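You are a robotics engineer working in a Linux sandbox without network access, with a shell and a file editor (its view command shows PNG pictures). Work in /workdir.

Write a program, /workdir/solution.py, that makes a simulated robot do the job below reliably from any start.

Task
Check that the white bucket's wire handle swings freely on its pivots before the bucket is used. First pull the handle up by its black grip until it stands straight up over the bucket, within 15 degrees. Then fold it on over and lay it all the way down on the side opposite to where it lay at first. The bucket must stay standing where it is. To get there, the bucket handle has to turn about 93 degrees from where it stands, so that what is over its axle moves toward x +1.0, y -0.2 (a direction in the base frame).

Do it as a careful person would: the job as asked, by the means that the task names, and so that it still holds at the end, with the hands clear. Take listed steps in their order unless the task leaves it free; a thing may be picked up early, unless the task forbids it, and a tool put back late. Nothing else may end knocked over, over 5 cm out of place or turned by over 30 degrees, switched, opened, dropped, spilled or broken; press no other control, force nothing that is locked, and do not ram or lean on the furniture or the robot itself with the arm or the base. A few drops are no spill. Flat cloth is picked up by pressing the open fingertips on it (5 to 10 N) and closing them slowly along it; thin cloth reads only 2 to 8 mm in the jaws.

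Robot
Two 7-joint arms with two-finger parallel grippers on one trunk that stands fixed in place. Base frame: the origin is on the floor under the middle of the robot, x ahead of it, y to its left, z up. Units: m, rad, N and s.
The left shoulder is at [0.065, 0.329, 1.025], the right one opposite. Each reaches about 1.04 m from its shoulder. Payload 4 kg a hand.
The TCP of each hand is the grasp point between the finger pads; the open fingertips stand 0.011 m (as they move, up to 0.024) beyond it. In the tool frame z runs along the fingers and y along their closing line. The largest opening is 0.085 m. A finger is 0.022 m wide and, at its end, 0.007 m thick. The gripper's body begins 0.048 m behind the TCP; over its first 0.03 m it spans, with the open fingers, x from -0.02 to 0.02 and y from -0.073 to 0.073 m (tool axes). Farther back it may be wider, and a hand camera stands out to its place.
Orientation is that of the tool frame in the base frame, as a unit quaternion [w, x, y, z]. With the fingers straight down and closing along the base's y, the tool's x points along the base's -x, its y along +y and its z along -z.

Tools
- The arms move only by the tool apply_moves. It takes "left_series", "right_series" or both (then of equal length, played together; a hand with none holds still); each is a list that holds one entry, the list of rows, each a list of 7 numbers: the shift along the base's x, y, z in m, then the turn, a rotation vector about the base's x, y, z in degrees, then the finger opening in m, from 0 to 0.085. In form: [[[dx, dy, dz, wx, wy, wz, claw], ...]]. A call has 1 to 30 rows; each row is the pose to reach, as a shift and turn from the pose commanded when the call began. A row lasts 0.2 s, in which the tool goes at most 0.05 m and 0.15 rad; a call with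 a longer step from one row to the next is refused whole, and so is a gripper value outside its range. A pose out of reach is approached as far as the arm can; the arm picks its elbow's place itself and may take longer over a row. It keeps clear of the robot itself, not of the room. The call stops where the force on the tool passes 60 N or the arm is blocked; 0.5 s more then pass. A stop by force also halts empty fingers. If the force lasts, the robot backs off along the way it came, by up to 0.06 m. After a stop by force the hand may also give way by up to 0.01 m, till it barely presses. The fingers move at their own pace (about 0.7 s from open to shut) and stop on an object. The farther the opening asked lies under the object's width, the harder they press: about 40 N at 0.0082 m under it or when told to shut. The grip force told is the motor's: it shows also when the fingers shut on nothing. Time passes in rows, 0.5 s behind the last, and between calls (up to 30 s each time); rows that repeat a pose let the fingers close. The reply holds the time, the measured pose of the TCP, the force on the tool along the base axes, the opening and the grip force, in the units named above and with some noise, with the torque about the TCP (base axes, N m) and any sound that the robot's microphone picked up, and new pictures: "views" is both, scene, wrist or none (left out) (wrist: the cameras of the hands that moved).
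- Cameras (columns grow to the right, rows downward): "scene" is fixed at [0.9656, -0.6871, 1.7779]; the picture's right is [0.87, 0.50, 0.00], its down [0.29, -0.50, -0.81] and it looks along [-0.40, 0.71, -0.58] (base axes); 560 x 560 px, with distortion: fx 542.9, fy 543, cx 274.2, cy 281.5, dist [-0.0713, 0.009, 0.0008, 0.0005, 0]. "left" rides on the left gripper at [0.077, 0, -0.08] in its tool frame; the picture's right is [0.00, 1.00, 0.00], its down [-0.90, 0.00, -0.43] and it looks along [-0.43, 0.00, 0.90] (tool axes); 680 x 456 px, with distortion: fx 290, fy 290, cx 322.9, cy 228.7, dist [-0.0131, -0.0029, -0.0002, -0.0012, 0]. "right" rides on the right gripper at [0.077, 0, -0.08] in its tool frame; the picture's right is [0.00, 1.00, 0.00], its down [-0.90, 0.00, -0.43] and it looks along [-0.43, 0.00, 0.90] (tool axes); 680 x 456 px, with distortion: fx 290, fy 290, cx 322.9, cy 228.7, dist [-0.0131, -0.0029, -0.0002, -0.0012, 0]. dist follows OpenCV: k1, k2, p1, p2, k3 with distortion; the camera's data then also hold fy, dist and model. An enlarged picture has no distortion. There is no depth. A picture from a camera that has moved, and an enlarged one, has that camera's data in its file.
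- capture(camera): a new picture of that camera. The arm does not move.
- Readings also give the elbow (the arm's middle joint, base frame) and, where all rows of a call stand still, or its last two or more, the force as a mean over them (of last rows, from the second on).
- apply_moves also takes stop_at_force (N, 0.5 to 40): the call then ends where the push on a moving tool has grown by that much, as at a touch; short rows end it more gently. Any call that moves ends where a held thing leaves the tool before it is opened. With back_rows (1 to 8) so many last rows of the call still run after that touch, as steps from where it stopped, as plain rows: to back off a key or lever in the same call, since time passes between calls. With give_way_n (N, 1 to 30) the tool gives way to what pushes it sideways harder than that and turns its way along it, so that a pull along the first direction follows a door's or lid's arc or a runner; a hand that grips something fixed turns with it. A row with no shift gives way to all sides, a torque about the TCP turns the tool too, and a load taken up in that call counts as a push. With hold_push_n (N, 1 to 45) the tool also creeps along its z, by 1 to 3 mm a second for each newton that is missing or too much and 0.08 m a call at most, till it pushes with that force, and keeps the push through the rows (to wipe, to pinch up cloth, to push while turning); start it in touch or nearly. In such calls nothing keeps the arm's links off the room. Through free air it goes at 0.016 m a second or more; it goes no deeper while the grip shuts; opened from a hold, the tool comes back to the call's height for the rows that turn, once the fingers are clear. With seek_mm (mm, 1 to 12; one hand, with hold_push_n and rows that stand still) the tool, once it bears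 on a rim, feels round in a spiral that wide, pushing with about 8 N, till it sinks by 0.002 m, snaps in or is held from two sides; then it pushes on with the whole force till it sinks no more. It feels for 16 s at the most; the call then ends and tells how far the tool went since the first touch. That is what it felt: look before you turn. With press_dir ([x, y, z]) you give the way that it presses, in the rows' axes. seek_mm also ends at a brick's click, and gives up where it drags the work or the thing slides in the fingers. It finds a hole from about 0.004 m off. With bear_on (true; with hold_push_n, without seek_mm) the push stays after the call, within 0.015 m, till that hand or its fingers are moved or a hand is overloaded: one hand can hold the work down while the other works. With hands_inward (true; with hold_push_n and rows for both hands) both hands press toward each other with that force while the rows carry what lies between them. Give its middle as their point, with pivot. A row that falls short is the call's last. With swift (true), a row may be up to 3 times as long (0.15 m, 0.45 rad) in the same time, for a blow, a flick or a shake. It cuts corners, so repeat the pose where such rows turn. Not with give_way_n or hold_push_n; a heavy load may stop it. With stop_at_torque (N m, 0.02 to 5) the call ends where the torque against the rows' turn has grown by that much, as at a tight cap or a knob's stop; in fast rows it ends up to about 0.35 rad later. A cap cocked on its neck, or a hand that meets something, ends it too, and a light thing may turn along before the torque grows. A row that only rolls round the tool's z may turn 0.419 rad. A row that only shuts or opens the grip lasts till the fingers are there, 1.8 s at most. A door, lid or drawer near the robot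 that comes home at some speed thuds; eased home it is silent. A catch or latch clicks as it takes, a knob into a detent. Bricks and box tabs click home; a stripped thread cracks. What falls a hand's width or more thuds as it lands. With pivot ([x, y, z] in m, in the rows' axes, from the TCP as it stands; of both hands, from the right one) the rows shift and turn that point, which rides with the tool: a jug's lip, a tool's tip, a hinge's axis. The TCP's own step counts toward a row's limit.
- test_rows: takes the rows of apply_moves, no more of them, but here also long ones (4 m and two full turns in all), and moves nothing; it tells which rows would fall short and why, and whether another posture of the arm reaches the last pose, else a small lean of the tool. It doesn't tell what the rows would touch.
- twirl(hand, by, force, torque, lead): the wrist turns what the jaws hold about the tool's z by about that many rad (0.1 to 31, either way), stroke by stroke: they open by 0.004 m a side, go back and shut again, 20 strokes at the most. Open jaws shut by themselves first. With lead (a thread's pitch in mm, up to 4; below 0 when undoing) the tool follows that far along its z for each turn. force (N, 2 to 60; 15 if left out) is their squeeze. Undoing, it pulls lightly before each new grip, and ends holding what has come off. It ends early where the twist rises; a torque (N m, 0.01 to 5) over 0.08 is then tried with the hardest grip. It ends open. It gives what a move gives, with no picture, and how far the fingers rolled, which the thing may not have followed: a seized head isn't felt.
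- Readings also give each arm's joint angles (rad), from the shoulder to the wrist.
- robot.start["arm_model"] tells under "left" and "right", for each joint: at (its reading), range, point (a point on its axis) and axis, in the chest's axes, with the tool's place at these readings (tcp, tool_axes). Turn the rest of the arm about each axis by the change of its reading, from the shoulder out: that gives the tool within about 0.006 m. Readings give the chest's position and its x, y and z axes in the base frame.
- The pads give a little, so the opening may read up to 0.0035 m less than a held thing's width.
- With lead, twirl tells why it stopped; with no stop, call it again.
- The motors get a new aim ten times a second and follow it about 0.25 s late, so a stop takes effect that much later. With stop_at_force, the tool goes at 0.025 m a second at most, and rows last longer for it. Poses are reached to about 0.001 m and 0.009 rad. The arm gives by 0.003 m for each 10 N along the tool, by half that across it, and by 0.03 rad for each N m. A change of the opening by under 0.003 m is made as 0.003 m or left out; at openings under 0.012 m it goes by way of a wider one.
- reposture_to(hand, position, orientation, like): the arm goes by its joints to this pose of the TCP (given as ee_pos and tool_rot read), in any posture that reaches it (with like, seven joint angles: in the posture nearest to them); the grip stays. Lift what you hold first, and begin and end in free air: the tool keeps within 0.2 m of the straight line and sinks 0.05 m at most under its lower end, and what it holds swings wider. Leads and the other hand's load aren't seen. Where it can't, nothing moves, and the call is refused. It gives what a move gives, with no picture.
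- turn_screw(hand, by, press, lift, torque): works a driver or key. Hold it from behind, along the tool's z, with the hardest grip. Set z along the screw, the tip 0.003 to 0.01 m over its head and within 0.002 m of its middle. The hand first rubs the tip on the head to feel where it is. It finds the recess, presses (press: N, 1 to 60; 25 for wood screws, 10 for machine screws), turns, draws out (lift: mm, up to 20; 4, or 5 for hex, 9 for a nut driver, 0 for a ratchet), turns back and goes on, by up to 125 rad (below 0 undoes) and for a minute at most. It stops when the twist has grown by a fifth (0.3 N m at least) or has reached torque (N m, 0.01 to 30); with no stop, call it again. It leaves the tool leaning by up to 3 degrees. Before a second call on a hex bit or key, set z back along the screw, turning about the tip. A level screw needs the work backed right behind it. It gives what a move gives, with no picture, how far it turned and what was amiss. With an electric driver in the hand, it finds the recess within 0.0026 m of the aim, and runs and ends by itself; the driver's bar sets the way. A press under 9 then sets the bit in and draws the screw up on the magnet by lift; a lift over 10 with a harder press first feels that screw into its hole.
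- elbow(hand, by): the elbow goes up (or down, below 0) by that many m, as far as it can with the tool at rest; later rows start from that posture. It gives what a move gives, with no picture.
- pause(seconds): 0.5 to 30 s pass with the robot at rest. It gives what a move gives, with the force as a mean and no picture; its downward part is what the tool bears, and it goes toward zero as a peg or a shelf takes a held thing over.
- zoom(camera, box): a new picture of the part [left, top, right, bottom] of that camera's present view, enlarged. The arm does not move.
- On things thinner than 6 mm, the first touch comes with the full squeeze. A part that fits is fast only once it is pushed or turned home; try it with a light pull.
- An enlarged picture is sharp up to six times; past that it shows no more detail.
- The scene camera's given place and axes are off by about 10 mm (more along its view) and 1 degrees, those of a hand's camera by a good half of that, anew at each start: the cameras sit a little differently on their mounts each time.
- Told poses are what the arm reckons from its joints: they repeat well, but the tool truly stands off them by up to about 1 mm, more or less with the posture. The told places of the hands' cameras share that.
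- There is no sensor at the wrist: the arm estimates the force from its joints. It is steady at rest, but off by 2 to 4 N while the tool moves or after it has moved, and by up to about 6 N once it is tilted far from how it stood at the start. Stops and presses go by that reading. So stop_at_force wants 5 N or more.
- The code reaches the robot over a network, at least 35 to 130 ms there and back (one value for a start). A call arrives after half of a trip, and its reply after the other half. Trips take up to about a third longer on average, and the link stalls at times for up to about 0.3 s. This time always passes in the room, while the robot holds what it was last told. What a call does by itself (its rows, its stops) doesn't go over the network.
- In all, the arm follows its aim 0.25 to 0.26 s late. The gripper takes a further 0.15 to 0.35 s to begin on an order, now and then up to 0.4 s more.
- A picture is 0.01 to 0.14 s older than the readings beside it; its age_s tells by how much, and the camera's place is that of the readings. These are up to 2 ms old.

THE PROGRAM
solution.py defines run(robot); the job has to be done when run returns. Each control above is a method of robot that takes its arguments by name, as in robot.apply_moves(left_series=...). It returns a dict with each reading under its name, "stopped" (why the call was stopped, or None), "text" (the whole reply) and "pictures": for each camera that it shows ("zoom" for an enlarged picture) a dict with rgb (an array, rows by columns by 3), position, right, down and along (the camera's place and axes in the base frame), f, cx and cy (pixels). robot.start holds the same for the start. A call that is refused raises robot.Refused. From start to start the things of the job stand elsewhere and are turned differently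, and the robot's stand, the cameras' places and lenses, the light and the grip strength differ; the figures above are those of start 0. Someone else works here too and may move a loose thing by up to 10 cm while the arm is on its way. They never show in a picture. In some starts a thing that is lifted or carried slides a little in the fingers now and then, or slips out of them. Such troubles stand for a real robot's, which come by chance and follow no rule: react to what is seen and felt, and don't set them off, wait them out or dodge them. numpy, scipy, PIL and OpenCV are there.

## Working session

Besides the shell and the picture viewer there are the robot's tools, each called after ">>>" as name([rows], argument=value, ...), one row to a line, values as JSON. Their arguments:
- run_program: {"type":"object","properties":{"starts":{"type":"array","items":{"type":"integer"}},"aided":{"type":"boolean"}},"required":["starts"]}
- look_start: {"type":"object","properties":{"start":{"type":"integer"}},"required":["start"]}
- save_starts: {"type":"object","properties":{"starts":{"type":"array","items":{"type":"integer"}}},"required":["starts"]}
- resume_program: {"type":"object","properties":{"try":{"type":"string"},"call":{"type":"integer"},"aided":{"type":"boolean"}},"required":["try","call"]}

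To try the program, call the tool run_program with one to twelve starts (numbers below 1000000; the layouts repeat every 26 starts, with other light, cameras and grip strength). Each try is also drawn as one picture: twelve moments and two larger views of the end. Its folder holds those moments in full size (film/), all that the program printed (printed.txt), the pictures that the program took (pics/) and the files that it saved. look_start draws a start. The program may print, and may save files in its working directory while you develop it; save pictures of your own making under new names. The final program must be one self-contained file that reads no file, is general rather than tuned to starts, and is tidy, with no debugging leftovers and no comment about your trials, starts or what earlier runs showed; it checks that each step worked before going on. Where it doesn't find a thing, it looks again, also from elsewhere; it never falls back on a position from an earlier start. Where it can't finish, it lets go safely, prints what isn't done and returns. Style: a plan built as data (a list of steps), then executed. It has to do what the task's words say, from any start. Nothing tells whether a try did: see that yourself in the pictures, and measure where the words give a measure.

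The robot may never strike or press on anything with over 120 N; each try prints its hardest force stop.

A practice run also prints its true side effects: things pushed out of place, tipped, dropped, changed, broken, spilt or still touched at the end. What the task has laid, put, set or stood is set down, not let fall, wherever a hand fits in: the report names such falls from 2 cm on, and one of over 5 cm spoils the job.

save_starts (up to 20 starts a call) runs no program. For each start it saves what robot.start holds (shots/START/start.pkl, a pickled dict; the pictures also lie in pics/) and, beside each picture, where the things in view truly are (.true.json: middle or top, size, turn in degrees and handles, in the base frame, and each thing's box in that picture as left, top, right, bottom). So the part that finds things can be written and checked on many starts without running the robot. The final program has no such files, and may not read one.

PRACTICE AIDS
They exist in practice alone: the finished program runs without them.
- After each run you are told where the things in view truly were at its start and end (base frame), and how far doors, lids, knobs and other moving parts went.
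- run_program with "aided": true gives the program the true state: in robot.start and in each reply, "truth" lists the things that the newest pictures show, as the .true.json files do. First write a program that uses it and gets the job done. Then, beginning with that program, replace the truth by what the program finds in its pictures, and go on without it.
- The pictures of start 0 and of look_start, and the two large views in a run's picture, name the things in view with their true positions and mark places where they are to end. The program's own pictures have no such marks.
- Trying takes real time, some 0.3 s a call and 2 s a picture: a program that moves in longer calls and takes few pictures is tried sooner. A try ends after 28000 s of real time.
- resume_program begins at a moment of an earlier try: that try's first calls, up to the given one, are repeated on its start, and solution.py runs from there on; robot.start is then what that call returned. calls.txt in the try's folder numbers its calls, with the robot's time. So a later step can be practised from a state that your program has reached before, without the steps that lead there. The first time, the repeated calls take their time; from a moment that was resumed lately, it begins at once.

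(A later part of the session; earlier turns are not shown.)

View /workdir/pics/m.png

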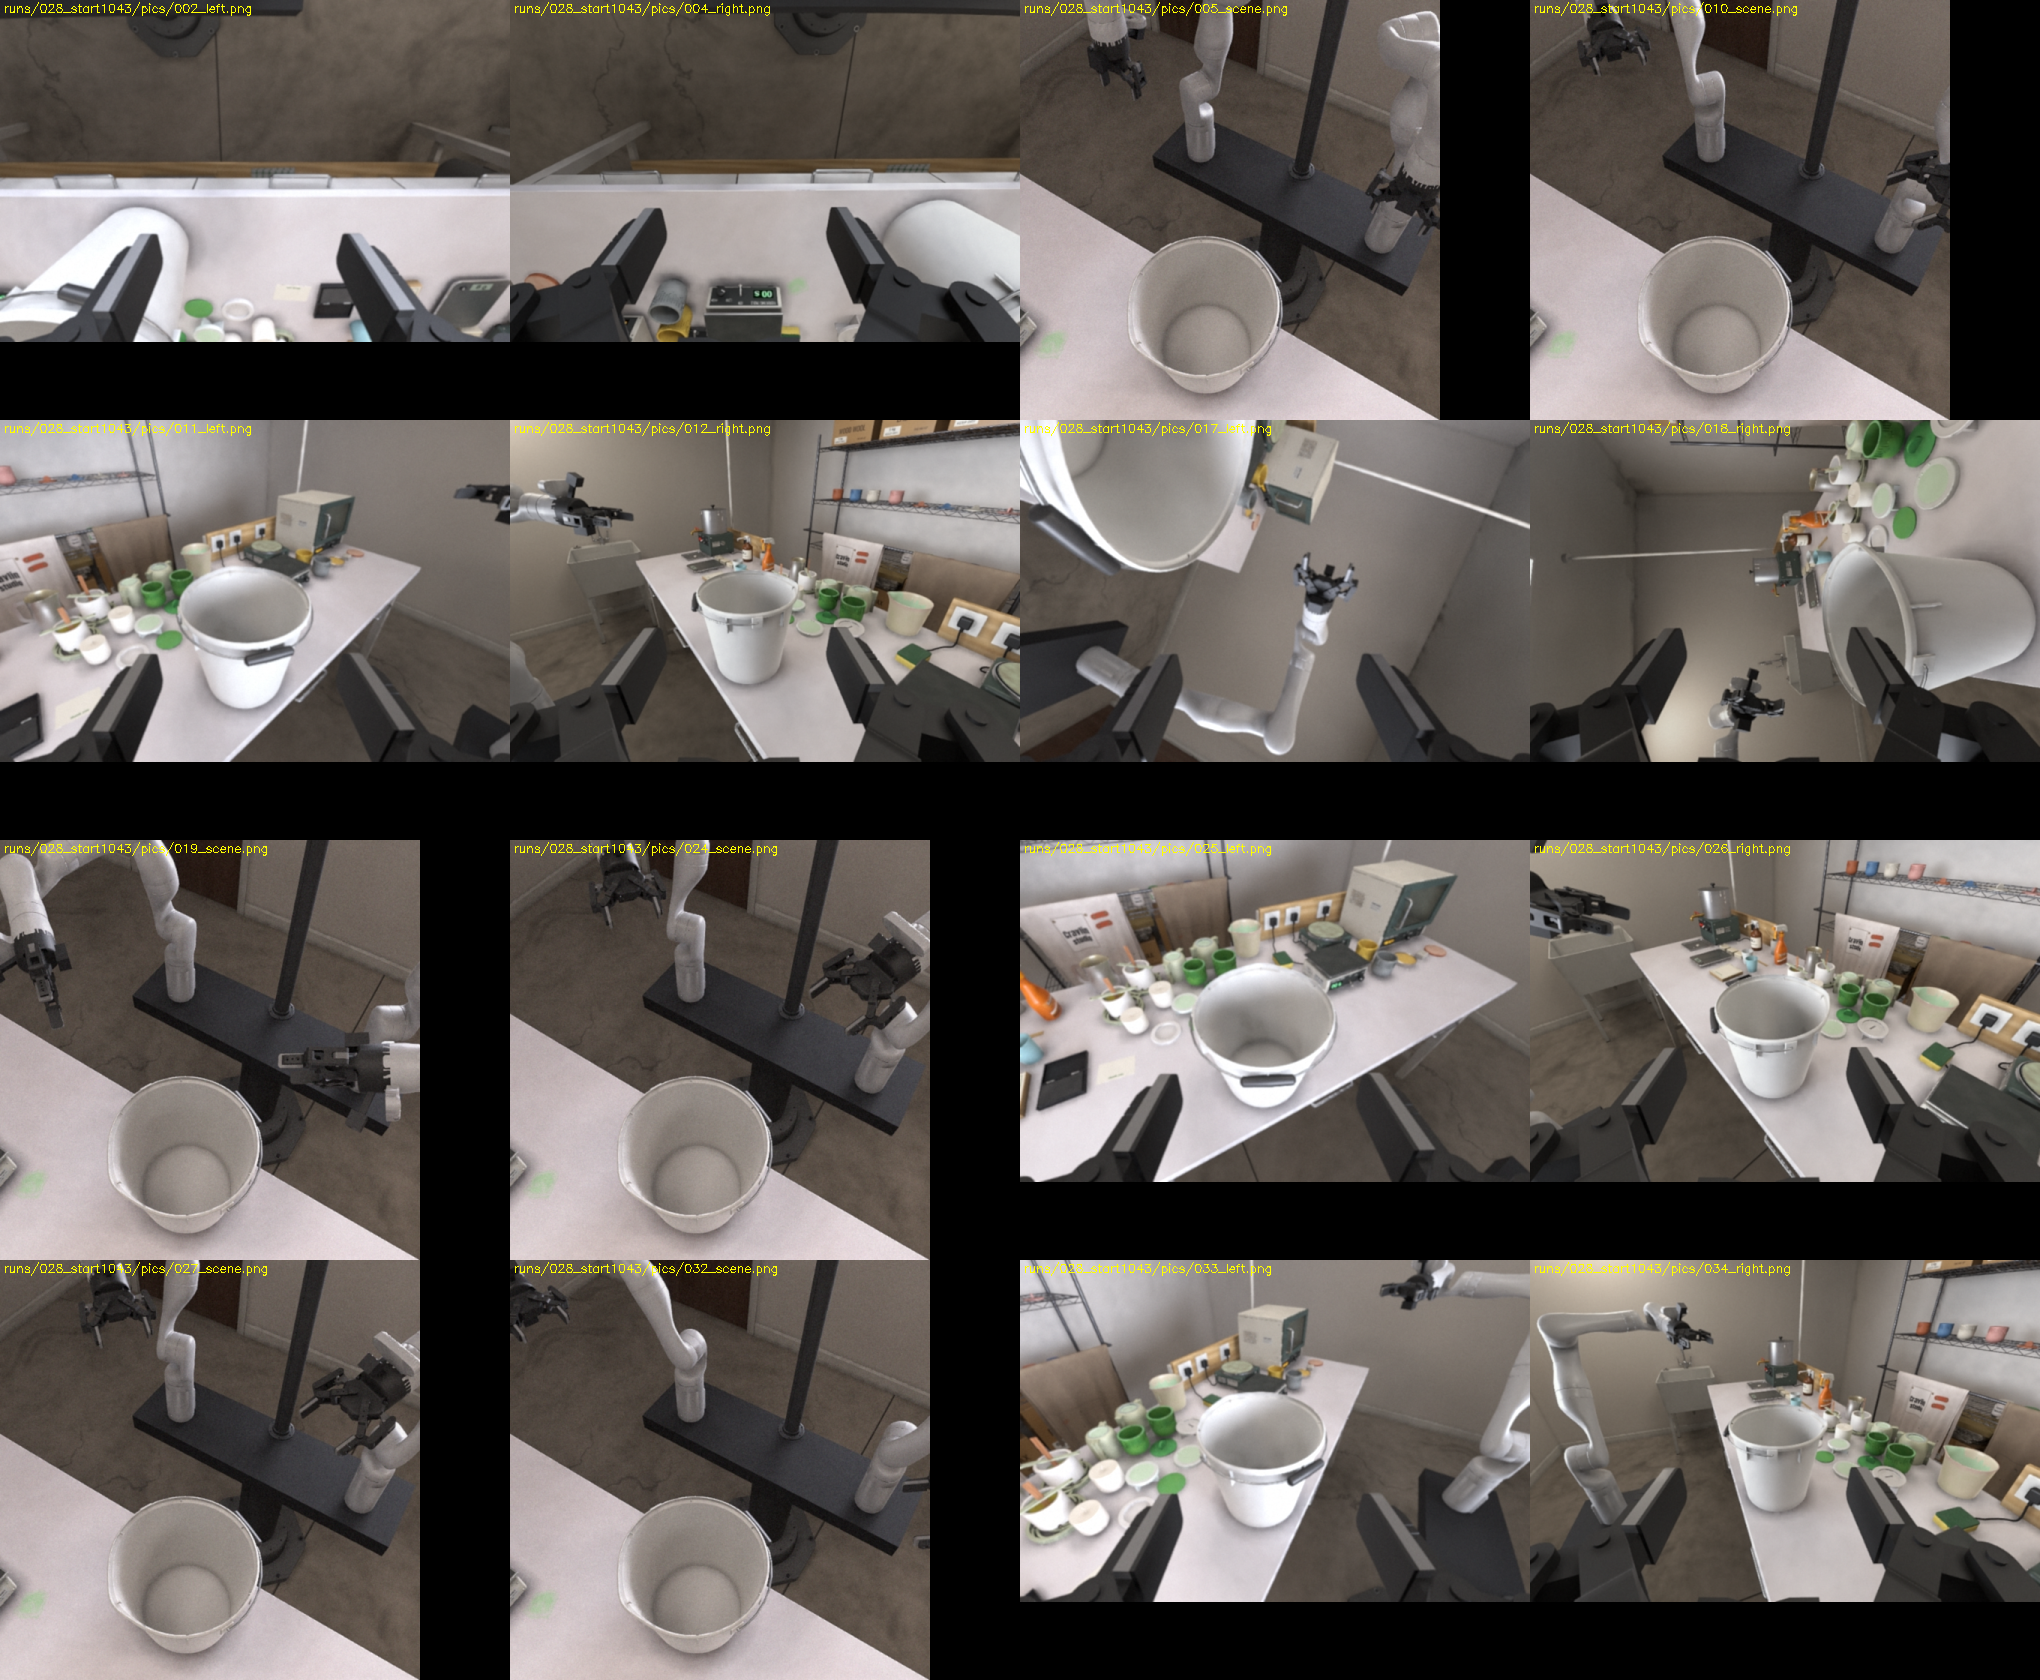

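```bash
cd /workdir && ls && ls runs | tail -20 && cat solution.py
```

```text
ang_test.py
build.sh
cam.py
common.py
easetest.py
exp.py
eyes_test.py
fin.py
fingers.npy
foc.py
kin.py
learn_fingers.py
learn_shape.py
ledge.py
logs.py
mock.py
mont.py
ov.py
ov2.py
perview.py
pics
plantest.py
refit_all.py
rep.py
runs
search_test.py
shifttest.py
short.sh
shots
solution.py
solution_v4.py
src
src_v3
start0
thr2_test.py
thr_test.py
told.py
told2.py
trk.py
vis.py
025_start3
025_start6
025_start9
026_start22
026_start3
027_start0
027_start22
027_start5
028_start1040
028_start1041
028_start1042
028_start1043
028_start1044
028_start1045
028_start1046
028_start1047
028_start1048
028_start1049
028_start1050
028_start1051
"""Swing a bucket's wire handle up, over and down onto the other side.

One hand (the carrier) pinches the black grip lightly, so that it can turn between the pads,
stands the handle upright and folds it on over. The rim keeps those fingers from going all the
way down, so the other hand (the helper) puts a fingertip under the wire and eases it home.

The handle's angle is in degrees: 0 is level on its first side, 90 upright, 180 level opposite.
"""
import itertools
from contextlib import suppress
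from dataclasses import dataclass, field, replace
from typing import Callable, NamedTuple

import cv2
import numpy as np
from scipy.ndimage import map_coordinates
from scipy.optimize import least_squares
from scipy.spatial.transform import Rotation

UP = np.array([0.0, 0.0, 1.0])
HANDS = ("left", "right")
CAMERAS = ("scene", *HANDS)
HAND_CAMERA = np.array([0.077, 0.0, -0.08])
WORK_ZONE = np.array([[0.35, -0.6, 0.75], [1.15, 0.6, 1.45]])
# Places for the left hand's camera to look from (the right one's are mirrored): x, y, height over the axle.
LOOKOUTS = ((0.36, 0.36, 0.27), (0.38, 0.24, 0.33), (0.46, 0.44, 0.31))

# The bucket, in m from the middle of the handle's axle.
ARC = 0.1448
GRIP_RADIUS = 0.0102
WIRE_RADIUS = 0.002
LIP_OUTSIDE = 0.1385
LIP_TOP = 0.020
FOOT = -0.245

# Angles of the handle.
FIRST_REST, SLIDES_OFF, LIFTED, UPRIGHT, LAST_REST = -3.0, 20.0, 42.0, 90.0, 183.0
HAND_OVER, TAKEN_OVER, LOWEST_HELD = 158.0, 152.0, 165.0

# The fingers: openings, half a pad's width, and how far the fingertips go past the grip's axis.
OPEN, LOOSE, PINCH = 0.085, 0.046, 0.019
PAD_HALF = 0.011
BARELY, SHALLOW, DEEP = 0.0005, 0.003, 0.013
SAG = 0.001


def unit(v):
    return np.asarray(v, float) / np.linalg.norm(v)


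def turn(axis, degrees):
    return Rotation.from_rotvec(np.radians(degrees) * np.asarray(axis)).as_matrix()


def cos(degrees):
    return np.cos(np.radians(degrees))


def sin(degrees):
    return np.sin(np.radians(degrees))


def tool_axes(along, camera_side):
    """Tool frame whose fingers point `along`, with the hand's camera toward `camera_side`."""
    z = unit(along)
    x = unit(camera_side - z * (camera_side @ z))
    return np.column_stack([x, np.cross(z, x), z])


def fingertip(opening):
    """How far the fingertips stand beyond the TCP."""
    return 0.011 + 0.013 * np.sqrt(max(0.0, 1 - (opening / OPEN) ** 2))


@dataclass(frozen=True)
class Pose:
    place: np.ndarray
    axes: np.ndarray
    opening: float = OPEN

    def shifted(self, by):
        return replace(self, place=self.place + by)

    def drawn_back(self, by):
        return self.shifted(-by * self.axes[:, 2])


@dataclass(frozen=True)
class Bucket:
    centre: np.ndarray
    heading: float
    angle: float = FIRST_REST

    @property
    def first_side(self):
        return np.array([cos(self.heading), sin(self.heading), 0.0])

    @property
    def axle(self):
        return np.cross(self.first_side, UP)

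    @property
    def axes(self):
        return np.column_stack([self.first_side, -self.axle, UP])

    def spoke(self, angle):
        return self.first_side * cos(angle) + UP * sin(angle)

    def grip(self, angle):
        return self.centre + ARC * self.spoke(angle)



# ---------------------------------------------------------------- seeing

class View:
    """One picture, freed of distortion, with its camera and the balls that cover the arms.

    A hand's camera is placed from its `tool`, so that what it finds suits the poses given to that arm.
    """

    def __init__(self, camera, picture, blockers, tool=None):
        self.camera, self.blockers, self.tool = camera, blockers, tool
        self.place = tool.place + tool.axes @ HAND_CAMERA if tool else np.array(picture["position"], float)
        self.axes = np.column_stack([unit(picture[name]) for name in ("right", "down", "along")])
        self.focal = np.array([picture["f"], picture.get("fy", picture["f"])])
        self.middle = np.array([picture["cx"], picture["cy"]])
        lens = np.r_[np.c_[np.diag(self.focal), self.middle], [[0, 0, 1]]]
        grey = np.asarray(picture["rgb"], np.float32).mean(axis=2)
        grey = cv2.undistort(grey, lens, np.array(picture.get("dist", np.zeros(5)), float))
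        self.grey = cv2.GaussianBlur(grey, (0, 0), 0.8)
        self.black = 0.55 * np.percentile(self.grey, 95)

    def eye(self, mount):
        return self.place + self.axes @ mount[:3]

    def pixels(self, points, mount):
        """`mount` is how the camera truly sits: a shift and a rotation vector in its own axes."""
        local = (points - self.eye(mount)) @ (self.axes @ cv2.Rodrigues(mount[3:])[0])
        return local[..., :2] / np.maximum(local[..., 2:], 1e-3) * self.focal + self.middle

    def shows(self, pixels, margin=4):
        return np.all((pixels > margin) & (pixels < np.array(self.grey.shape[::-1]) - 1 - margin), axis=-1)

    def shade(self, pixels):
        return map_coordinates(self.grey, [pixels[..., 1], pixels[..., 0]], order=1, mode="nearest")

    def across(self, outline, mount):
        """Where an outline's points show, and the unit step toward their brighter side."""
        at = self.pixels(outline.points, mount)
        along = self.pixels(outline.points + 1e-3 * outline.tangents, mount) - at
        along /= np.linalg.norm(along, axis=-1, keepdims=True) + 1e-9
        return at, np.stack([along[..., 1], -along[..., 0]], axis=-1)

    def contrast(self, outline, mount, width):
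        """From -1 to 1 for each point: how clearly an edge runs there, give or take `width` pixels."""
        at, normal = self.across(outline, mount)
        bright, dark = self.shade(at + width * normal), self.shade(at - width * normal)
        step = np.tanh((bright - dark) / (bright + dark + 20) / 0.04)
        plausible = self.shows(at) & ((dark < self.black) | ~outline.black)
        return np.where(outline.signed, step, np.abs(step)) * plausible

    def edges(self, outline, mount, reach):
        """For each point the nearest clear edge within `reach` pixels: (pixel, normal, found)."""
        at, normal = self.across(outline, mount)
        offsets = np.arange(-reach - 1, reach + 1.01, 0.5)
        line = at[:, None] + offsets[:, None] * normal[:, None]
        beside = 1.5 * normal[:, None, ::-1] * [1, -1]
        profile = sum(self.shade(line + k * beside) for k in (-1, 0, 1)) / 3
        slope = np.gradient(profile, 0.5, axis=1) / (profile.mean(axis=1, keepdims=True) + 10)
        slope = np.where(outline.signed[:, None], slope, np.abs(slope))
        before, here, after = slope[:, :-2], slope[:, 1:-1], slope[:, 2:]
        peaks = np.where((here >= before) & (here > after) & (here > 0.008), here, 0)
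        rows, best = np.arange(len(at)), (np.sqrt(peaks) * np.exp(-(offsets[1:-1] / reach) ** 2)).argmax(axis=1)
        before, here, after = before[rows, best], here[rows, best], after[rows, best]
        offset = offsets[1:-1][best] + 0.25 * (after - before) / np.maximum(2 * here - before - after, 1e-9)
        found = (peaks[rows, best] > 0) & self.shows(at, reach + 2)
        return at + np.where(found, offset, 0)[:, None] * normal, normal, found

    def misfit(self, points, mount, edges):
        pixels, normals, found = edges
        return ((self.pixels(points, mount) - pixels) * normals).sum(axis=1) * found / 0.7

    def lines(self):
        """For each pixel the way that edges face around it, as a complex number of twice that angle."""
        down, right = np.gradient(self.grey)
        slope = (right + 1j * down) / (self.grey + 10)
        facing = slope ** 2 / (np.abs(slope) ** 2 + 0.012 ** 2)
        return cv2.GaussianBlur(facing.real, (0, 0), 2) + 1j * cv2.GaussianBlur(facing.imag, (0, 0), 2)


@dataclass(frozen=True)
class Outline:
    """Points on edges. Where `signed`, the picture is darker right of the tangent; where `black`, much darker."""
    points: np.ndarray
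    tangents: np.ndarray
    signed: np.ndarray
    black: np.ndarray

    def __add__(self, other):
        return Outline(*map(np.concatenate, zip(vars(self).values(), vars(other).values())))

    def __getitem__(self, keep):
        return Outline(*(values[keep] for values in vars(self).values()))

    def placed(self, origin, axes=np.eye(3)):
        return replace(self, points=origin + self.points @ axes.T, tangents=self.tangents @ axes.T)


@dataclass(frozen=True, order=True)
class Match:
    """A bucket, and from -1 to 1 how well pictures show it so."""
    score: float
    bucket: Bucket = field(compare=False)


# Edges of an open finger against the room, in mm in the tool frame: from, to, number of points.
FINGER_EDGES = (((10.0, -49.0, 9.7), (9.4, -43.5, 10.3), 4), ((7.2, -43.3, 12.2), (-4.7, -43.2, 12.1), 6),
                ((-11.3, -43.1, 4.6), (-11.4, -43.2, -24.0), 14), ((-10.8, -43.6, -26.2), (-10.7, -46.0, -26.4), 2),
                ((6.9, -56.6, -23.2), (6.7, -56.7, -9.7), 8), ((6.2, -70.3, -33.2), (6.7, -65.5, -31.9), 4))
# Circles on the bucket: radius, height and the radius of their rounding.
CREST, SKIRT = (0.1362, 0.0192, 0.0013), (0.1386, 0.0077, 0.0)
LEDGE, HEEL = (0.133, 0.0112, 0.0), (0.1015, -0.2421, 0.002)
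# The grip's outline along its axis: distance from the middle, radius.
BARREL = ((0.0, 0.0102), (0.040, 0.0088), (0.044, 0.0053))


def in_sight(eye, points, balls):
    """Which points no ball (x, y, z, radius) hides from the eye."""
    reach = np.linalg.norm(points - eye, axis=1, keepdims=True)
    rays, centres = (points - eye) / reach, balls[:, :3] - eye
    nearest = np.clip(rays @ centres.T, 0, reach)[..., None] * rays[:, None]
    return (np.linalg.norm(nearest - centres, axis=-1) > balls[:, 3]).all(axis=1)


def finger_outline(view):
    points = np.concatenate([np.linspace(a, b, n) for a, b, n in FINGER_EDGES]) / 1000
    tangents = np.concatenate([[unit(np.subtract(b, a))] * n for a, b, n in FINGER_EDGES])
    both = Outline(np.r_[points, points * [1, -1, 1]], np.r_[tangents, tangents * [-1, 1, -1]],
                   *np.ones((2, 2 * len(points)), bool))
    return both.placed(view.tool.place, view.tool.axes)


# The outlines below are in the bucket's frame, as seen from `eye`, with the handle at `angle`.

def circle_outline(eye, circle, side, step, nearness):
    """The upper (side 1) or lower (-1) edge of a circle, over a range from far (-1) to near (1)."""
    radius, height, rounding = circle
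    bearings = np.arange(0, 360, step)
    out = np.column_stack([cos(bearings), sin(bearings), np.zeros(len(bearings))])
    points, tangents = radius * out + height * UP, np.cross(UP, out)
    normals = np.cross(eye - points, tangents)
    normals *= side * np.sign(normals[:, 2:]) / np.linalg.norm(normals, axis=1, keepdims=True)
    near = (out @ eye - LIP_OUTSIDE) / np.linalg.norm(eye[:2])
    edge = Outline(points + rounding * normals, -side * tangents, near > 0, np.zeros(len(near), bool))
    return edge[(near > nearness[0]) & (near < nearness[1])]


def round_outline(eye, step):
    return (circle_outline(eye, CREST, 1, step, (-2, -0.12)) + circle_outline(eye, CREST, 1, step, (0.12, 1))
            + circle_outline(eye, SKIRT, -1, step, (0.12, 1)) + circle_outline(eye, HEEL, -1, 2 * step, (0.2, 1)))


def rough_outline(eye, angle, step=4):
    """What shows however the bucket is turned."""
    ledge = circle_outline(eye, LEDGE, -1, step, (-2, -0.6))
    return round_outline(eye, step) + replace(ledge, signed=~ledge.signed)


def body_outline(eye, angle):
    """The body's sharp edges, without the spout and what the grip hides; none for an eye level with the rim."""
    edges = round_outline(eye, 4)
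    spout = (edges.points[:, 0] < -cos(30) * LIP_OUTSIDE) & (edges.points[:, 2] > 0)
    grip = np.array([[ARC * cos(angle), y, ARC * sin(angle), 0.014] for y in np.linspace(-0.04, 0.04, 6)])
    return edges[in_sight(eye, edges.points, grip) & ~spout & (eye[2] > LIP_TOP + 0.02)]


def grip_outline(eye, angle, count=48):
    """The grip's silhouette, without what the body hides."""
    middle, around = ARC * np.array([cos(angle), 0, sin(angle)]), np.arange(0, 360, 10)
    ring = np.column_stack([cos(around), np.zeros(len(around)), sin(around)])
    hull = middle + np.concatenate([radius * ring + [0, way * along, 0] for along, radius in BARREL for way in (1, -1)])
    local = (hull - eye) @ tool_axes(middle - eye, np.array([0.3, 0.5, 0.8]))
    flat = local[:, :2] / local[:, 2:]
    order = cv2.convexHull(flat.astype(np.float32), returnPoints=False)[:, 0]
    order = np.r_[order, order[0]]
    way = np.r_[0, np.cumsum(np.linalg.norm(np.diff(flat[order], axis=0), axis=1))]
    at = np.linspace(0, way[-1], count, endpoint=False)
    leg = np.searchsorted(way, at, side="right") - 1
    tangents = hull[order[leg + 1]] - hull[order[leg]]
    points = hull[order[leg]] + tangents * ((at - way[leg]) / (way[leg + 1] - way[leg]))[:, None]
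    rays = np.linspace(points, eye, 200)[1:]
    body = np.interp(rays[..., 2], [FOOT, 0.004, 0.005, LIP_TOP], [0.105, 0.132, 0.139, 0.139], left=0, right=0)
    edges = Outline(points, tangents / np.linalg.norm(tangents, axis=1, keepdims=True), *np.ones((2, count), bool))
    return edges[(np.linalg.norm(rays[..., :2], axis=-1) >= body).all(axis=0)]


def whole_outline(eye, angle):
    return body_outline(eye, angle) + grip_outline(eye, angle)


def grid(*counts):
    return np.array(list(itertools.product(*(range(-n, n + 1) for n in counts))), float)


class Eyes:
    """Finds the bucket in pictures, and learns on the way how the cameras sit on their mounts."""
    SPREAD = np.array([[0.012, 0.012, 0.016, 0.018, 0.018, 0.018]] + 2 * [[0.004, 0.004, 0.007, 0.007, 0.007, 0.007]])

    def __init__(self):
        self.mounts = dict(zip(CAMERAS, np.zeros((3, 6))))
        self.finger_views = {}

    def calibrate(self, view):
        """Learn a hand camera's mount from its own open fingers, if they show clearly."""
        outline, shifts = finger_outline(view), grid(16, 16, 9) * [0.001, 0.001, 0.0025]
        scores = view.contrast(outline.placed(-(shifts @ view.axes.T)[:, None]), np.zeros(6), 2).mean(axis=1)
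        if scores.max() > 0.7:
            mount = np.r_[shifts[scores.argmax()], 0, 0, 0]
            for reach in (4, 2):
                edges = view.edges(outline, mount, reach)
                mount = least_squares(lambda m: np.r_[view.misfit(outline.points, m, edges), m / self.SPREAD[1]],
< truncated lines 384-748 >
...")
        if self.aim[hand] is now and "left the tool" not in str(stopped):
            raise Setback(f"the {hand} hand ended {missed:.3f} m off its aim ({stopped or 'out of reach'})")
        return not stopped

    def move(self, hand, *goals, step=0.02):
        """Go through the poses in straight lines, at most `step` m a row."""
        way = []
        for last, goal in zip((self.aim[hand], *goals), goals):
            twist = Rotation.from_matrix(goal.axes @ last.axes.T).as_rotvec()
            count = 1 + int(max(np.linalg.norm(goal.place - last.place) / step, np.linalg.norm(twist) / 0.1))
            way += [Pose(last.place + part * (goal.place - last.place),
                         Rotation.from_rotvec(part * twist).as_matrix() @ last.axes, goal.opening)
                    for part in np.arange(1, count + 1) / count]
        while way:
            origin, poses = self.aim[hand], way[:30]
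            rows = [[*map(float, p.place - origin.place),
                     *map(float, Rotation.from_matrix(p.axes @ origin.axes.T).as_rotvec(degrees=True)),
                     float(p.opening)] for p in poses]
            if self._call(hand, poses[-1], self.robot.apply_moves, views="none", **{f"{hand}_series": [rows]}):
                way = way[len(poses):]
            else:
                way = way[1 + np.argmin([np.linalg.norm(p.place - self.aim[hand].place) for p in poses]):]

    def swing(self, hand, goal, joints):
        """Go by the joints to a pose in free air, ending in about this posture."""
        x, y, z, w = Rotation.from_matrix(goal.axes).as_quat().tolist()
        self._call(hand, replace(goal, opening=self.aim[hand].opening), self.robot.reposture_to, hand=hand,
                   position=goal.place.tolist(), orientation=[w, x, y, z], like=joints.tolist())


# ---------------------------------------------------------------- the job

class Job:
    """The steps of the job. Each checks its result and raises Setback where that is wanting."""

    def __init__(self, robot):
        self.rig, self.eyes = Rig(robot), Eyes()
        self.lookouts = itertools.cycle(LOOKOUTS)
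        self.bucket = self.carry = self.help = None
        self.views = []
        self.hands_near = []
        self.nudge = 0.0
        self.touched = self.stood_upright = self.laid_over = False

    def refine(self, *cameras):
        """Add new pictures to those that place the bucket, provided that it hasn't been moved."""
        views, mounts = [self.rig.view(camera) for camera in cameras], self.eyes.mounts
        fitted = self.eyes.fit([(view, self.bucket) for view in self.views] +
                               [(view, self.eyes.spot(view, self.bucket, whole_outline).bucket) for view in views],
                               whole_outline)
        worst = min(self.eyes.match([view], fitted, whole_outline, width=2) for view in views)
        if worst.score < 0.55 or np.linalg.norm(fitted.centre - self.bucket.centre) > 0.008:
            self.eyes.mounts = mounts
            raise Setback("the bucket isn't where it was seen")
        self.bucket, self.views = fitted, self.views + views

    def locate(self):
        """The bucket as it stands now, and the views that show it."""
        for _ in range(2):
            views = [self.rig.view(camera) for camera in CAMERAS]
            body = self.eyes.track(views, self.bucket)
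            if body.score > 0.5:
                return body.bucket, views
        raise Setback("the pictures don't show the bucket standing where it should")

    def measure(self, angles, cameras, turns=(0,)):
        """Whichever of the handle's angles these cameras show; the bucket may have turned a little."""
        for _ in range(2):
            body, views = self.locate()
            grip = self.eyes.find_grip([view for view in views if view.camera in cameras],
                                       [Bucket(body.centre, body.heading + by, a) for by in turns for a in angles])
            if grip.score > 0.45:
                return grip.bucket.angle
        raise Setback("the pictures don't show the grip where it should be")

    def learn_mounts(self):
        """Raise each hand clear of the counter and let its camera see its own fingers."""
        for hand in HANDS:
            if self.bucket is None and hand not in self.eyes.finger_views:
                self.rig.move(hand, replace(self.rig.aim[hand], opening=OPEN).shifted(np.array([-0.02, 0, 0.11])))
                self.eyes.calibrate(self.rig.view(hand))

    def look_round(self):
        """(view, bucket) for each camera that shows the bucket, with the hands at the next lookouts."""
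        match, place = self.eyes.search(self.rig.view("scene"), WORK_ZONE), next(self.lookouts)
        guess = match.bucket if match.score > 0.6 else Bucket(WORK_ZONE.mean(axis=0), 0.0)
        for hand in HANDS:
            pose = lookout(hand, place, guess.centre)
            _, postures = self.rig.arms[hand].easiest([pose], guess)
            if postures is None:
                raise Setback(f"the {hand} arm doesn't reach its lookout")
            self.rig.swing(hand, pose, postures[0])
        sightings, zone = [], WORK_ZONE
        for view in map(self.rig.view, CAMERAS):
            if view.camera in HANDS and view.camera not in self.eyes.finger_views:
                self.eyes.calibrate(view)
            match = self.eyes.search(view, zone)
            if match.score > 0.6:
                sightings.append((view, match.bucket))
                zone = match.bucket.centre + [[-0.08], [0.08]]
        return sightings

    def survey(self):
        """Once the handle has been touched, it may also be found balanced upright or fallen over."""
        sightings = self.look_round()
        if len(sightings) < 2:
            raise Setback("fewer than two cameras show the bucket")
        self.views = [view for view, _ in sightings]
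        body = self.eyes.fit(sightings, rough_outline)
        if self.touched:
            headings, angles = self.bucket.heading + np.arange(-60, 61, 2), (FIRST_REST, 87, UPRIGHT, 93, LAST_REST)
        else:
            headings, angles = np.arange(0, 360, 2), (FIRST_REST,)
        grip = self.eyes.find_grip(self.views, [Bucket(body.centre, h, a) for h in headings for a in angles])
        if grip.score < 0.55:
            raise Setback("the pictures don't show the grip")
        self.bucket = self.eyes.fit([(view, grip.bucket) for view in self.views], whole_outline)
        self.laid_over = self.bucket.angle == LAST_REST

    def approach(self):
        """Park both hands over the bucket, then bring the carrier down to the grip, looking again on the way."""
        holds = choose_holds(self.rig.arms, self.bucket)
        if holds is None:
            raise Setback("the arms don't reach all of the handle's way")
        self.carry, carry_posture, self.help, help_posture = holds
        self.rig.swing(self.help.hand, self.help.parked(self.bucket), help_posture)
        self.rig.swing(self.carry.hand, self.carry.parked(self.bucket), carry_posture)
        self.refine(*HANDS)
        self.hands_near = [self.carry]
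        for height in (0.06, 0.0):
            self.rig.move(self.carry.hand, self.carry.parked(self.bucket, height))
            self.refine(self.carry.hand)

    def scoop(self):
        """Lift the lying grip on one finger till there is room for both around it."""
        way = self.carry.scooping(self.bucket)
        self.rig.move(self.carry.hand, way[0].drawn_back(0.03), way[0], step=0.008)
        if np.linalg.norm(self.locate()[0].centre - self.bucket.centre) > 0.004:
            raise Setback("the bucket has moved")
        self.rig.move(self.carry.hand, *way[1:], step=0.008)
        self.bucket = replace(self.bucket, angle=LIFTED)
        self.bucket, _ = self.locate()
        self.rig.move(self.carry.hand, *self.carry.narrowing(self.bucket), step=0.005)

    def take_grip(self):
        self.touched = True
        if self.bucket.angle == FIRST_REST:
            self.scoop()
        else:
            around = replace(self.carry.holding(self.bucket, self.bucket.angle), opening=LOOSE)
            self.rig.move(self.carry.hand, around.drawn_back(0.05), around, step=0.008)
        self.rig.move(self.carry.hand, *[self.carry.holding(self.bucket, self.bucket.angle)] * 6)

    def turn_to(self, angle):
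        self.rig.move(self.carry.hand, *self.carry.swinging(self.bucket, self.bucket.angle, angle))
        self.bucket = replace(self.bucket, angle=angle)

    def stand_upright(self):
        """The grip is where the fingers hold it; the pictures tell whether the bucket is right under it."""
        for _ in range(3):
            self.turn_to(UPRIGHT)
            grip = self.bucket.grip(UPRIGHT)
            self.bucket, _ = self.locate()
            lean = abs(np.degrees((grip - self.bucket.centre) @ self.bucket.first_side / ARC))
            if lean <= 5:
                self.rig.robot.pause(seconds=1.5)
                self.stood_upright = True
                return
        raise Setback(f"the handle leans by {lean:.0f} degrees")

    def fold_over(self):
        self.turn_to(HAND_OVER)

    def loosen(self):
        """Open the carrier's fingers a little, leaving the grip lying on the lower one."""
        openings = [*np.arange(0.023, LOOSE, 0.004), LOOSE, LOOSE, LOOSE]
        self.rig.move(self.carry.hand, *[self.carry.holding(self.bucket, self.bucket.angle, o) for o in openings])

    def get_under_wire(self):
        """The helper's finger slides up the lip, which puts it under the wire, and lifts that a little."""
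        hand = self.help.hand
        self.hands_near.append(self.help)
        for nudge in (0.002, 0.004, 0.006):
            self.rig.move(hand, self.help.waiting(self.bucket))
            self.bucket, _ = self.locate()
            self.rig.move(hand, self.help.pose(self.bucket, LIP_OUTSIDE + 0.012, 0.015), step=0.01)
            rising = [self.help.under_wire(self.bucket, angle, nudge) for angle in (HAND_OVER, TAKEN_OVER)]
            self.rig.move(hand, self.help.pose(self.bucket, LIP_OUTSIDE - nudge, 0.015), *rising, step=0.003)
            if self.measure(HAND_OVER + np.arange(-12, 10, 0.5), [self.carry.hand]) < (HAND_OVER + TAKEN_OVER) / 2:
                self.nudge = nudge
                return
            self.rig.move(hand, self.rig.aim[hand].shifted(0.03 * self.help.outward(self.bucket)), step=0.005)
        raise Setback("the wire didn't rise with the finger")

    def hand_over(self):
        self.loosen()
        lowest = self.carry.holding(self.bucket, LOWEST_HELD, LOOSE)
        try:
            self.get_under_wire()
        except Setback as setback:
            print(f"The other hand could not take over ({setback}); the handle is let go as low as the rim allows.")
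            self.withdraw(self.help)
            self.rig.move(self.carry.hand, lowest, step=0.004)
        self.withdraw(self.carry)

    def lay_down(self):
        if self.help in self.hands_near:
            angles = np.arange(TAKEN_OVER, LAST_REST + 6, 1.2)
            self.rig.move(self.help.hand, *[self.help.under_wire(self.bucket, a, self.nudge) for a in angles])
            self.withdraw(self.help)
        self.bucket = replace(self.bucket, angle=LAST_REST)
        angle = self.measure(LAST_REST - np.arange(0, 31), CAMERAS, turns=range(-6, 7, 2))
        if angle < LAST_REST - 5:
            raise Setback(f"the handle is still {LAST_REST - angle:.0f} degrees short of lying down")
        self.laid_over = True

    def withdraw(self, way):
        """Take a hand out from under the handle and park it."""
        here = self.rig.aim[way.hand]
        if way is self.carry:
            out = here.drawn_back(0.06)
            onward = [out.shifted(UP * max(0.0, self.bucket.centre[2] + 0.15 - out.place[2]))]
        else:
            out, onward = here.shifted(0.03 * way.outward(self.bucket)), [way.waiting(self.bucket)]
        self.rig.move(way.hand, out, step=0.006)
        self.rig.move(way.hand, *onward, way.parked(replace(self.bucket, angle=FIRST_REST)))
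        self.hands_near.remove(way)

    def put_back(self):
        """Lower whatever the carrier may still bear, the way it came up. Drawn straight out from under a
        steep handle, the finger would drag the bucket along."""
        here = self.rig.aim[self.carry.hand]
        off, angle = min((np.linalg.norm(self.carry.holding(self.bucket, a, here.opening).place - here.place), a)
                         for a in np.arange(FIRST_REST, LOWEST_HELD))
        if off > 0.025 or angle < SLIDES_OFF:
            return
        self.bucket = replace(self.bucket, angle=angle)
        if self.rig.holds_grip(self.carry.hand):
            self.turn_to(LIFTED)
        if here.opening < LOOSE:
            self.loosen()
        if self.bucket.angle < UPRIGHT - 5:
            way = self.carry.swinging(self.bucket, self.bucket.angle, SLIDES_OFF, max(here.opening, LOOSE))
            self.rig.move(self.carry.hand, *way)

    def let_go(self):
        """After a setback: set down what is held and take the hands away from the bucket."""
        if self.carry in self.hands_near:
            with suppress(Setback):
                self.put_back()
        for way in list(self.hands_near):
            with suppress(Setback):
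                here = self.rig.aim[way.hand]
                self.rig.move(way.hand, replace(here, opening=max(here.opening, LOOSE)))
                self.withdraw(way)


class Step(NamedTuple):
    purpose: str
    action: Callable


PLAN = [
    Step("learn how the hand cameras sit", Job.learn_mounts),
    Step("find the bucket and its grip", Job.survey),
    Step("bring the hands up to the bucket", Job.approach),
    Step("take the handle by its grip", Job.take_grip),
    Step("stand the handle upright", Job.stand_upright),
    Step("fold the handle over", Job.fold_over),
    Step("pass the handle to the other hand", Job.hand_over),
    Step("lay the handle down on the other side", Job.lay_down),
]
ATTEMPTS = 6


def execute(plan, job):
    """Go through the steps till the handle lies on the other side. Returns those that a setback left undone."""
    for number, step in enumerate(plan):
        try:
            step.action(job)
        except Setback as setback:
            print(f"Could not {step.purpose}: {setback}.")
            job.let_go()
            return plan[number:]
        if job.laid_over:
            break
    return []


def run(robot):
    job, undone = Job(robot), PLAN
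    for _ in range(ATTEMPTS):
        undone = execute(PLAN, job)
        if not undone:
            break
    if undone:
        print("Not done: " + "; ".join(step.purpose for step in undone) + ".")
    elif job.stood_upright:
        print("Done: the handle stood upright and now lies on the other side.")
    else:
        print("Not done: the handle lies on the other side, but went over before it was seen to stand upright.")
```

```bash
cd /workdir && sed -n 375,560p solution.py
```

```text
        return view, outline.points, edges

    def fit(self, sightings, shape):
        """One bucket, and the mounts, to suit several (view, bucket as that view alone has it)."""
        last = sightings[-1][1]

        def unpack(x):
            return (replace(last, centre=last.centre + x[:3], heading=last.heading + np.degrees(x[3])),
                    dict(zip(CAMERAS, x[4:].reshape(3, 6))))

        def misfits(x):
            bucket, mounts = unpack(x)
            axes = bucket.axes
            return np.concatenate([v.misfit(bucket.centre + p @ axes.T, mounts[v.camera], e) for v, p, e in on_bucket]
                                  + [1.5 * v.misfit(p, mounts[v.camera], e) for v, p, e in on_fingers]
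                                  + [x[3:4] / 0.2, x[4:] / self.SPREAD.ravel()])

        x = np.r_[np.zeros(4), np.ravel([self.mounts[camera] for camera in CAMERAS])]
        on_fingers = [(view, finger_outline(view).points, view.edges(finger_outline(view), self.mounts[camera], 2))
                      for camera, view in self.finger_views.items()]
        for reach in (3, 3, 2):
            on_bucket = [self.pair_up(view, guess, shape, reach) for view, guess in sightings]
            x = least_squares(misfits, x, loss="soft_l1", x_scale=1e-3, max_nfev=25).x
            fitted, self.mounts = unpack(x)
            sightings = [(view, fitted) for view, _ in sightings]
        return fitted

    def track(self, views, bucket):
        """The bucket after it may have slid a little on the counter."""
        def misfits(shift):
            return np.concatenate([v.misfit(bucket.centre + [*shift, 0] + p @ bucket.axes.T, self.mounts[v.camera], e)
                                   for v, p, e in pairs] + [shift / 0.003])

        bucket = self.match(views, bucket, body_outline, grid(20, 20, 0) * 0.0015, width=2.5).bucket
        for reach in (4, 3, 2):
            pairs = [self.pair_up(view, bucket, body_outline, reach) for view in views]
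            shift = least_squares(misfits, np.zeros(2), loss="soft_l1", x_scale=1e-3).x
            bucket = replace(bucket, centre=bucket.centre + [*shift, 0])
        return self.match(views, bucket, body_outline)

    def find_grip(self, views, buckets):
        """The one among these buckets whose grip the views show best, give or take a few mm."""
        shifts = grid(2, 2, 0) * 0.0012
        return max(Match(self.match(views, b, grip_outline, shifts, width=2).score, b) for b in buckets)
# ---------------------------------------------------------------- where the hands go

def lookout(hand, place, centre):
    """The pose that puts a hand's camera at one of the LOOKOUTS, facing the bucket."""
    camera = np.array(place) * [1, 1 if hand == "left" else -1, 1] + centre[2] * UP
    sight = unit(centre - camera)
    axes = tool_axes(turn(unit(np.cross(sight, UP)), 25) @ sight, UP)
    return Pose(camera - axes @ HAND_CAMERA, axes)


@dataclass(frozen=True)
class Carry:
    """How the carrier comes at the grip: skewed off the spoke and, once it holds it, pitched down."""
    hand: str
    skew: float
    pitch: float
    camera_side: int

    def pose(self, bucket, angle, depth, opening, pitch=0.0):
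        """The lower pad against the grip, its leading corner `depth` past the grip's axis."""
        tilt = turn(bucket.axle, pitch)
        along = bucket.axle * sin(self.skew) - bucket.first_side * cos(self.skew)
        axes = tilt @ tool_axes(along, self.camera_side * np.cross(UP, along))
        past = (depth - PAD_HALF * abs(sin(self.skew))) / cos(self.skew)
        aim = bucket.grip(angle) - 0.015 * sin(self.skew) * bucket.axle
        rise = max(0.0, opening / 2 - GRIP_RADIUS) * (tilt @ UP)
        return Pose(aim + rise + axes[:, 2] * (past - fingertip(opening)), axes, opening)

    def waiting(self, bucket):
        return self.pose(bucket, bucket.angle - 3, SHALLOW, OPEN, self.pitch).drawn_back(0.05)

    def parked(self, bucket, height=0.15):
        return self.waiting(bucket).shifted(height * cos(bucket.angle) * UP)

    def scooping(self, bucket):
        """The lower finger goes under the grip and lifts it. It holds back while it passes the lip, and
        goes deeper only once the handle is steep enough for the grip to slide on it."""
        angles = np.arange(FIRST_REST - 3, LIFTED + 1, 1.5)
        depths = np.interp(angles, [0, 8, 27, LIFTED], [SHALLOW, BARELY, BARELY, DEEP])
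        return [self.pose(bucket, angle, depth, OPEN) for angle, depth in zip(angles, depths)]

    def narrowing(self, bucket):
        return [self.pose(bucket, LIFTED, DEEP, opening) for opening in np.linspace(OPEN, 0.026, 16)]

    def holding(self, bucket, angle, opening=PINCH):
        """The hand keeps a little low at the top, so as not to lift the bucket, and after it follows
        the grip, which rolls deeper into the fingers."""
        sag = SAG * np.interp(angle, [45, 75, 120, 150], [0, 1, 1, 0])
        depth = DEEP + np.interp(angle, [UPRIGHT, 135], [0, 0.005])
        pitch = np.interp(angle, [LIFTED, UPRIGHT], [0, self.pitch])
        return self.pose(bucket, angle, depth, opening, pitch).shifted(-sag * bucket.spoke(angle))

    def swinging(self, bucket, start, end, opening=PINCH):
        return [self.holding(bucket, a, opening) for a in np.linspace(start, end, 2 + int(abs(end - start) / 2.5))]

    def cleared(self, bucket):
        return self.holding(bucket, HAND_OVER, LOOSE).drawn_back(0.08).shifted(0.03 * UP)

    def route(self, bucket):
        swing = [self.holding(bucket, angle) for angle in np.linspace(bucket.angle, HAND_OVER, 9)]
        return [self.parked(bucket), self.waiting(bucket), *swing, self.cleared(bucket)]


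@dataclass(frozen=True)
class Help:
    """Where the helper's lower fingertip meets the wire: `round_by` degrees from the grip."""
    hand: str
    side: int
    round_by: float
    slant: float
    pitch: float = 10.0

    def outward(self, bucket):
        return self.side * bucket.axle * sin(self.round_by) - bucket.first_side * cos(self.round_by)

    def wire_height(self, angle):
        return ARC * cos(self.round_by) * sin(angle) - WIRE_RADIUS

    def pose(self, bucket, radius, height):
        """The inner corner of the lower pad at this radius, and this height over the axle."""
        out = self.outward(bucket)
        onward = self.side * np.cross(out, UP)
        level = onward * cos(self.slant) - out * sin(self.slant)
        along = level * cos(self.pitch) - UP * sin(self.pitch)
        axes = tool_axes(along, out * cos(self.slant) + onward * sin(self.slant))
        above = UP * cos(self.pitch) + level * sin(self.pitch)
        corner = bucket.centre + radius * out + height * UP
        return Pose(corner + PAD_HALF * axes[:, 0] - fingertip(OPEN) * along + OPEN / 2 * above, axes)

    def under_wire(self, bucket, angle, nudge):
        """The corner moves with its spot on the wire; at the hand-over it is `nudge` inside the lip's edge."""
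        drift = ARC * cos(self.round_by) * (cos(angle) - cos(HAND_OVER)) * bucket.first_side
        return self.pose(bucket, LIP_OUTSIDE - nudge, self.wire_height(angle)).shifted(drift)

    def waiting(self, bucket):
        return self.pose(bucket, LIP_OUTSIDE + 0.04, LIP_TOP).drawn_back(0.06)

    def parked(self, bucket):
        return self.waiting(bucket).drawn_back(0.06).shifted(0.12 * UP)

    def route(self, bucket):
        return [self.parked(bucket), self.waiting(bucket), self.pose(bucket, LIP_OUTSIDE, LIP_TOP),
                self.pose(bucket, LIP_OUTSIDE + 0.015, -0.015)]


class Arm:
    """Kinematics of one arm, from the model that the robot gives."""
    HAND_BALLS = np.array([[0, 0, -0.06, 0.045], [0, 0, -0.13, 0.045], [0, 0, -0.19, 0.046],
                           [0, 0, -0.25, 0.046], [0.077, 0, -0.095, 0.03]])
    RADII = np.r_[HAND_BALLS[:, 3], np.full(9, 0.055)]

    def __init__(self, start, hand):
        model = start["arm_model"][hand]
        chest, chest_axes = np.array(start["chest position"]), np.array(start["chest axes"]).T
        self.at, self.range = np.array(model["at"]), np.array(model["range"])
        self.points = chest + np.array(model["point"]) @ chest_axes.T
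        self.axes = np.array([unit(chest_axes @ a) for a in model["axis"]])
        self.tcp = chest + chest_axes @ model["tcp"]
        self.tool = Rotation.from_matrix(chest_axes @ np.array(model["tool_axes"]).T).as_matrix()
        self.shoulder = self.points[1]
        self.hand_length = np.linalg.norm(self.points[5] - self.tcp)
        self.reach = sum(np.linalg.norm(self.points[i + 2] - self.points[i]) for i in (1, 3))

    def forward(self, joints):
        """The tool's pose, and each joint's place and axis."""
        rot, shift = np.eye(3), np.zeros(3)
        points, axes = np.empty((7, 3)), np.empty((7, 3))
        for i, change in enumerate(joints - self.at):
            points[i], axes[i] = rot @ self.points[i] + shift, rot @ self.axes[i]
            rot = rot @ cv2.Rodrigues(self.axes[i] * change)[0]
            shift = points[i] - rot @ self.points[i]
        return Pose(rot @ self.tcp + shift, rot @ self.tool), points, axes

    def solve(self, goal, joints):
        """Joint angles for a pose, sought from the given ones; None if there are none."""
        for _ in range(30):
            now, points, axes = self.forward(joints)
            error = np.r_[goal.place - now.place, 0.3 * cv2.Rodrigues(goal.axes @ now.axes.T)[0][:, 0]]
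            if np.linalg.norm(error) < 5e-4:
                return joints
            jacobian = np.r_[np.cross(axes, now.place - points).T, 0.3 * axes.T]
            step = jacobian.T @ np.linalg.solve(jacobian @ jacobian.T + 1e-4 * np.eye(6), error)
```

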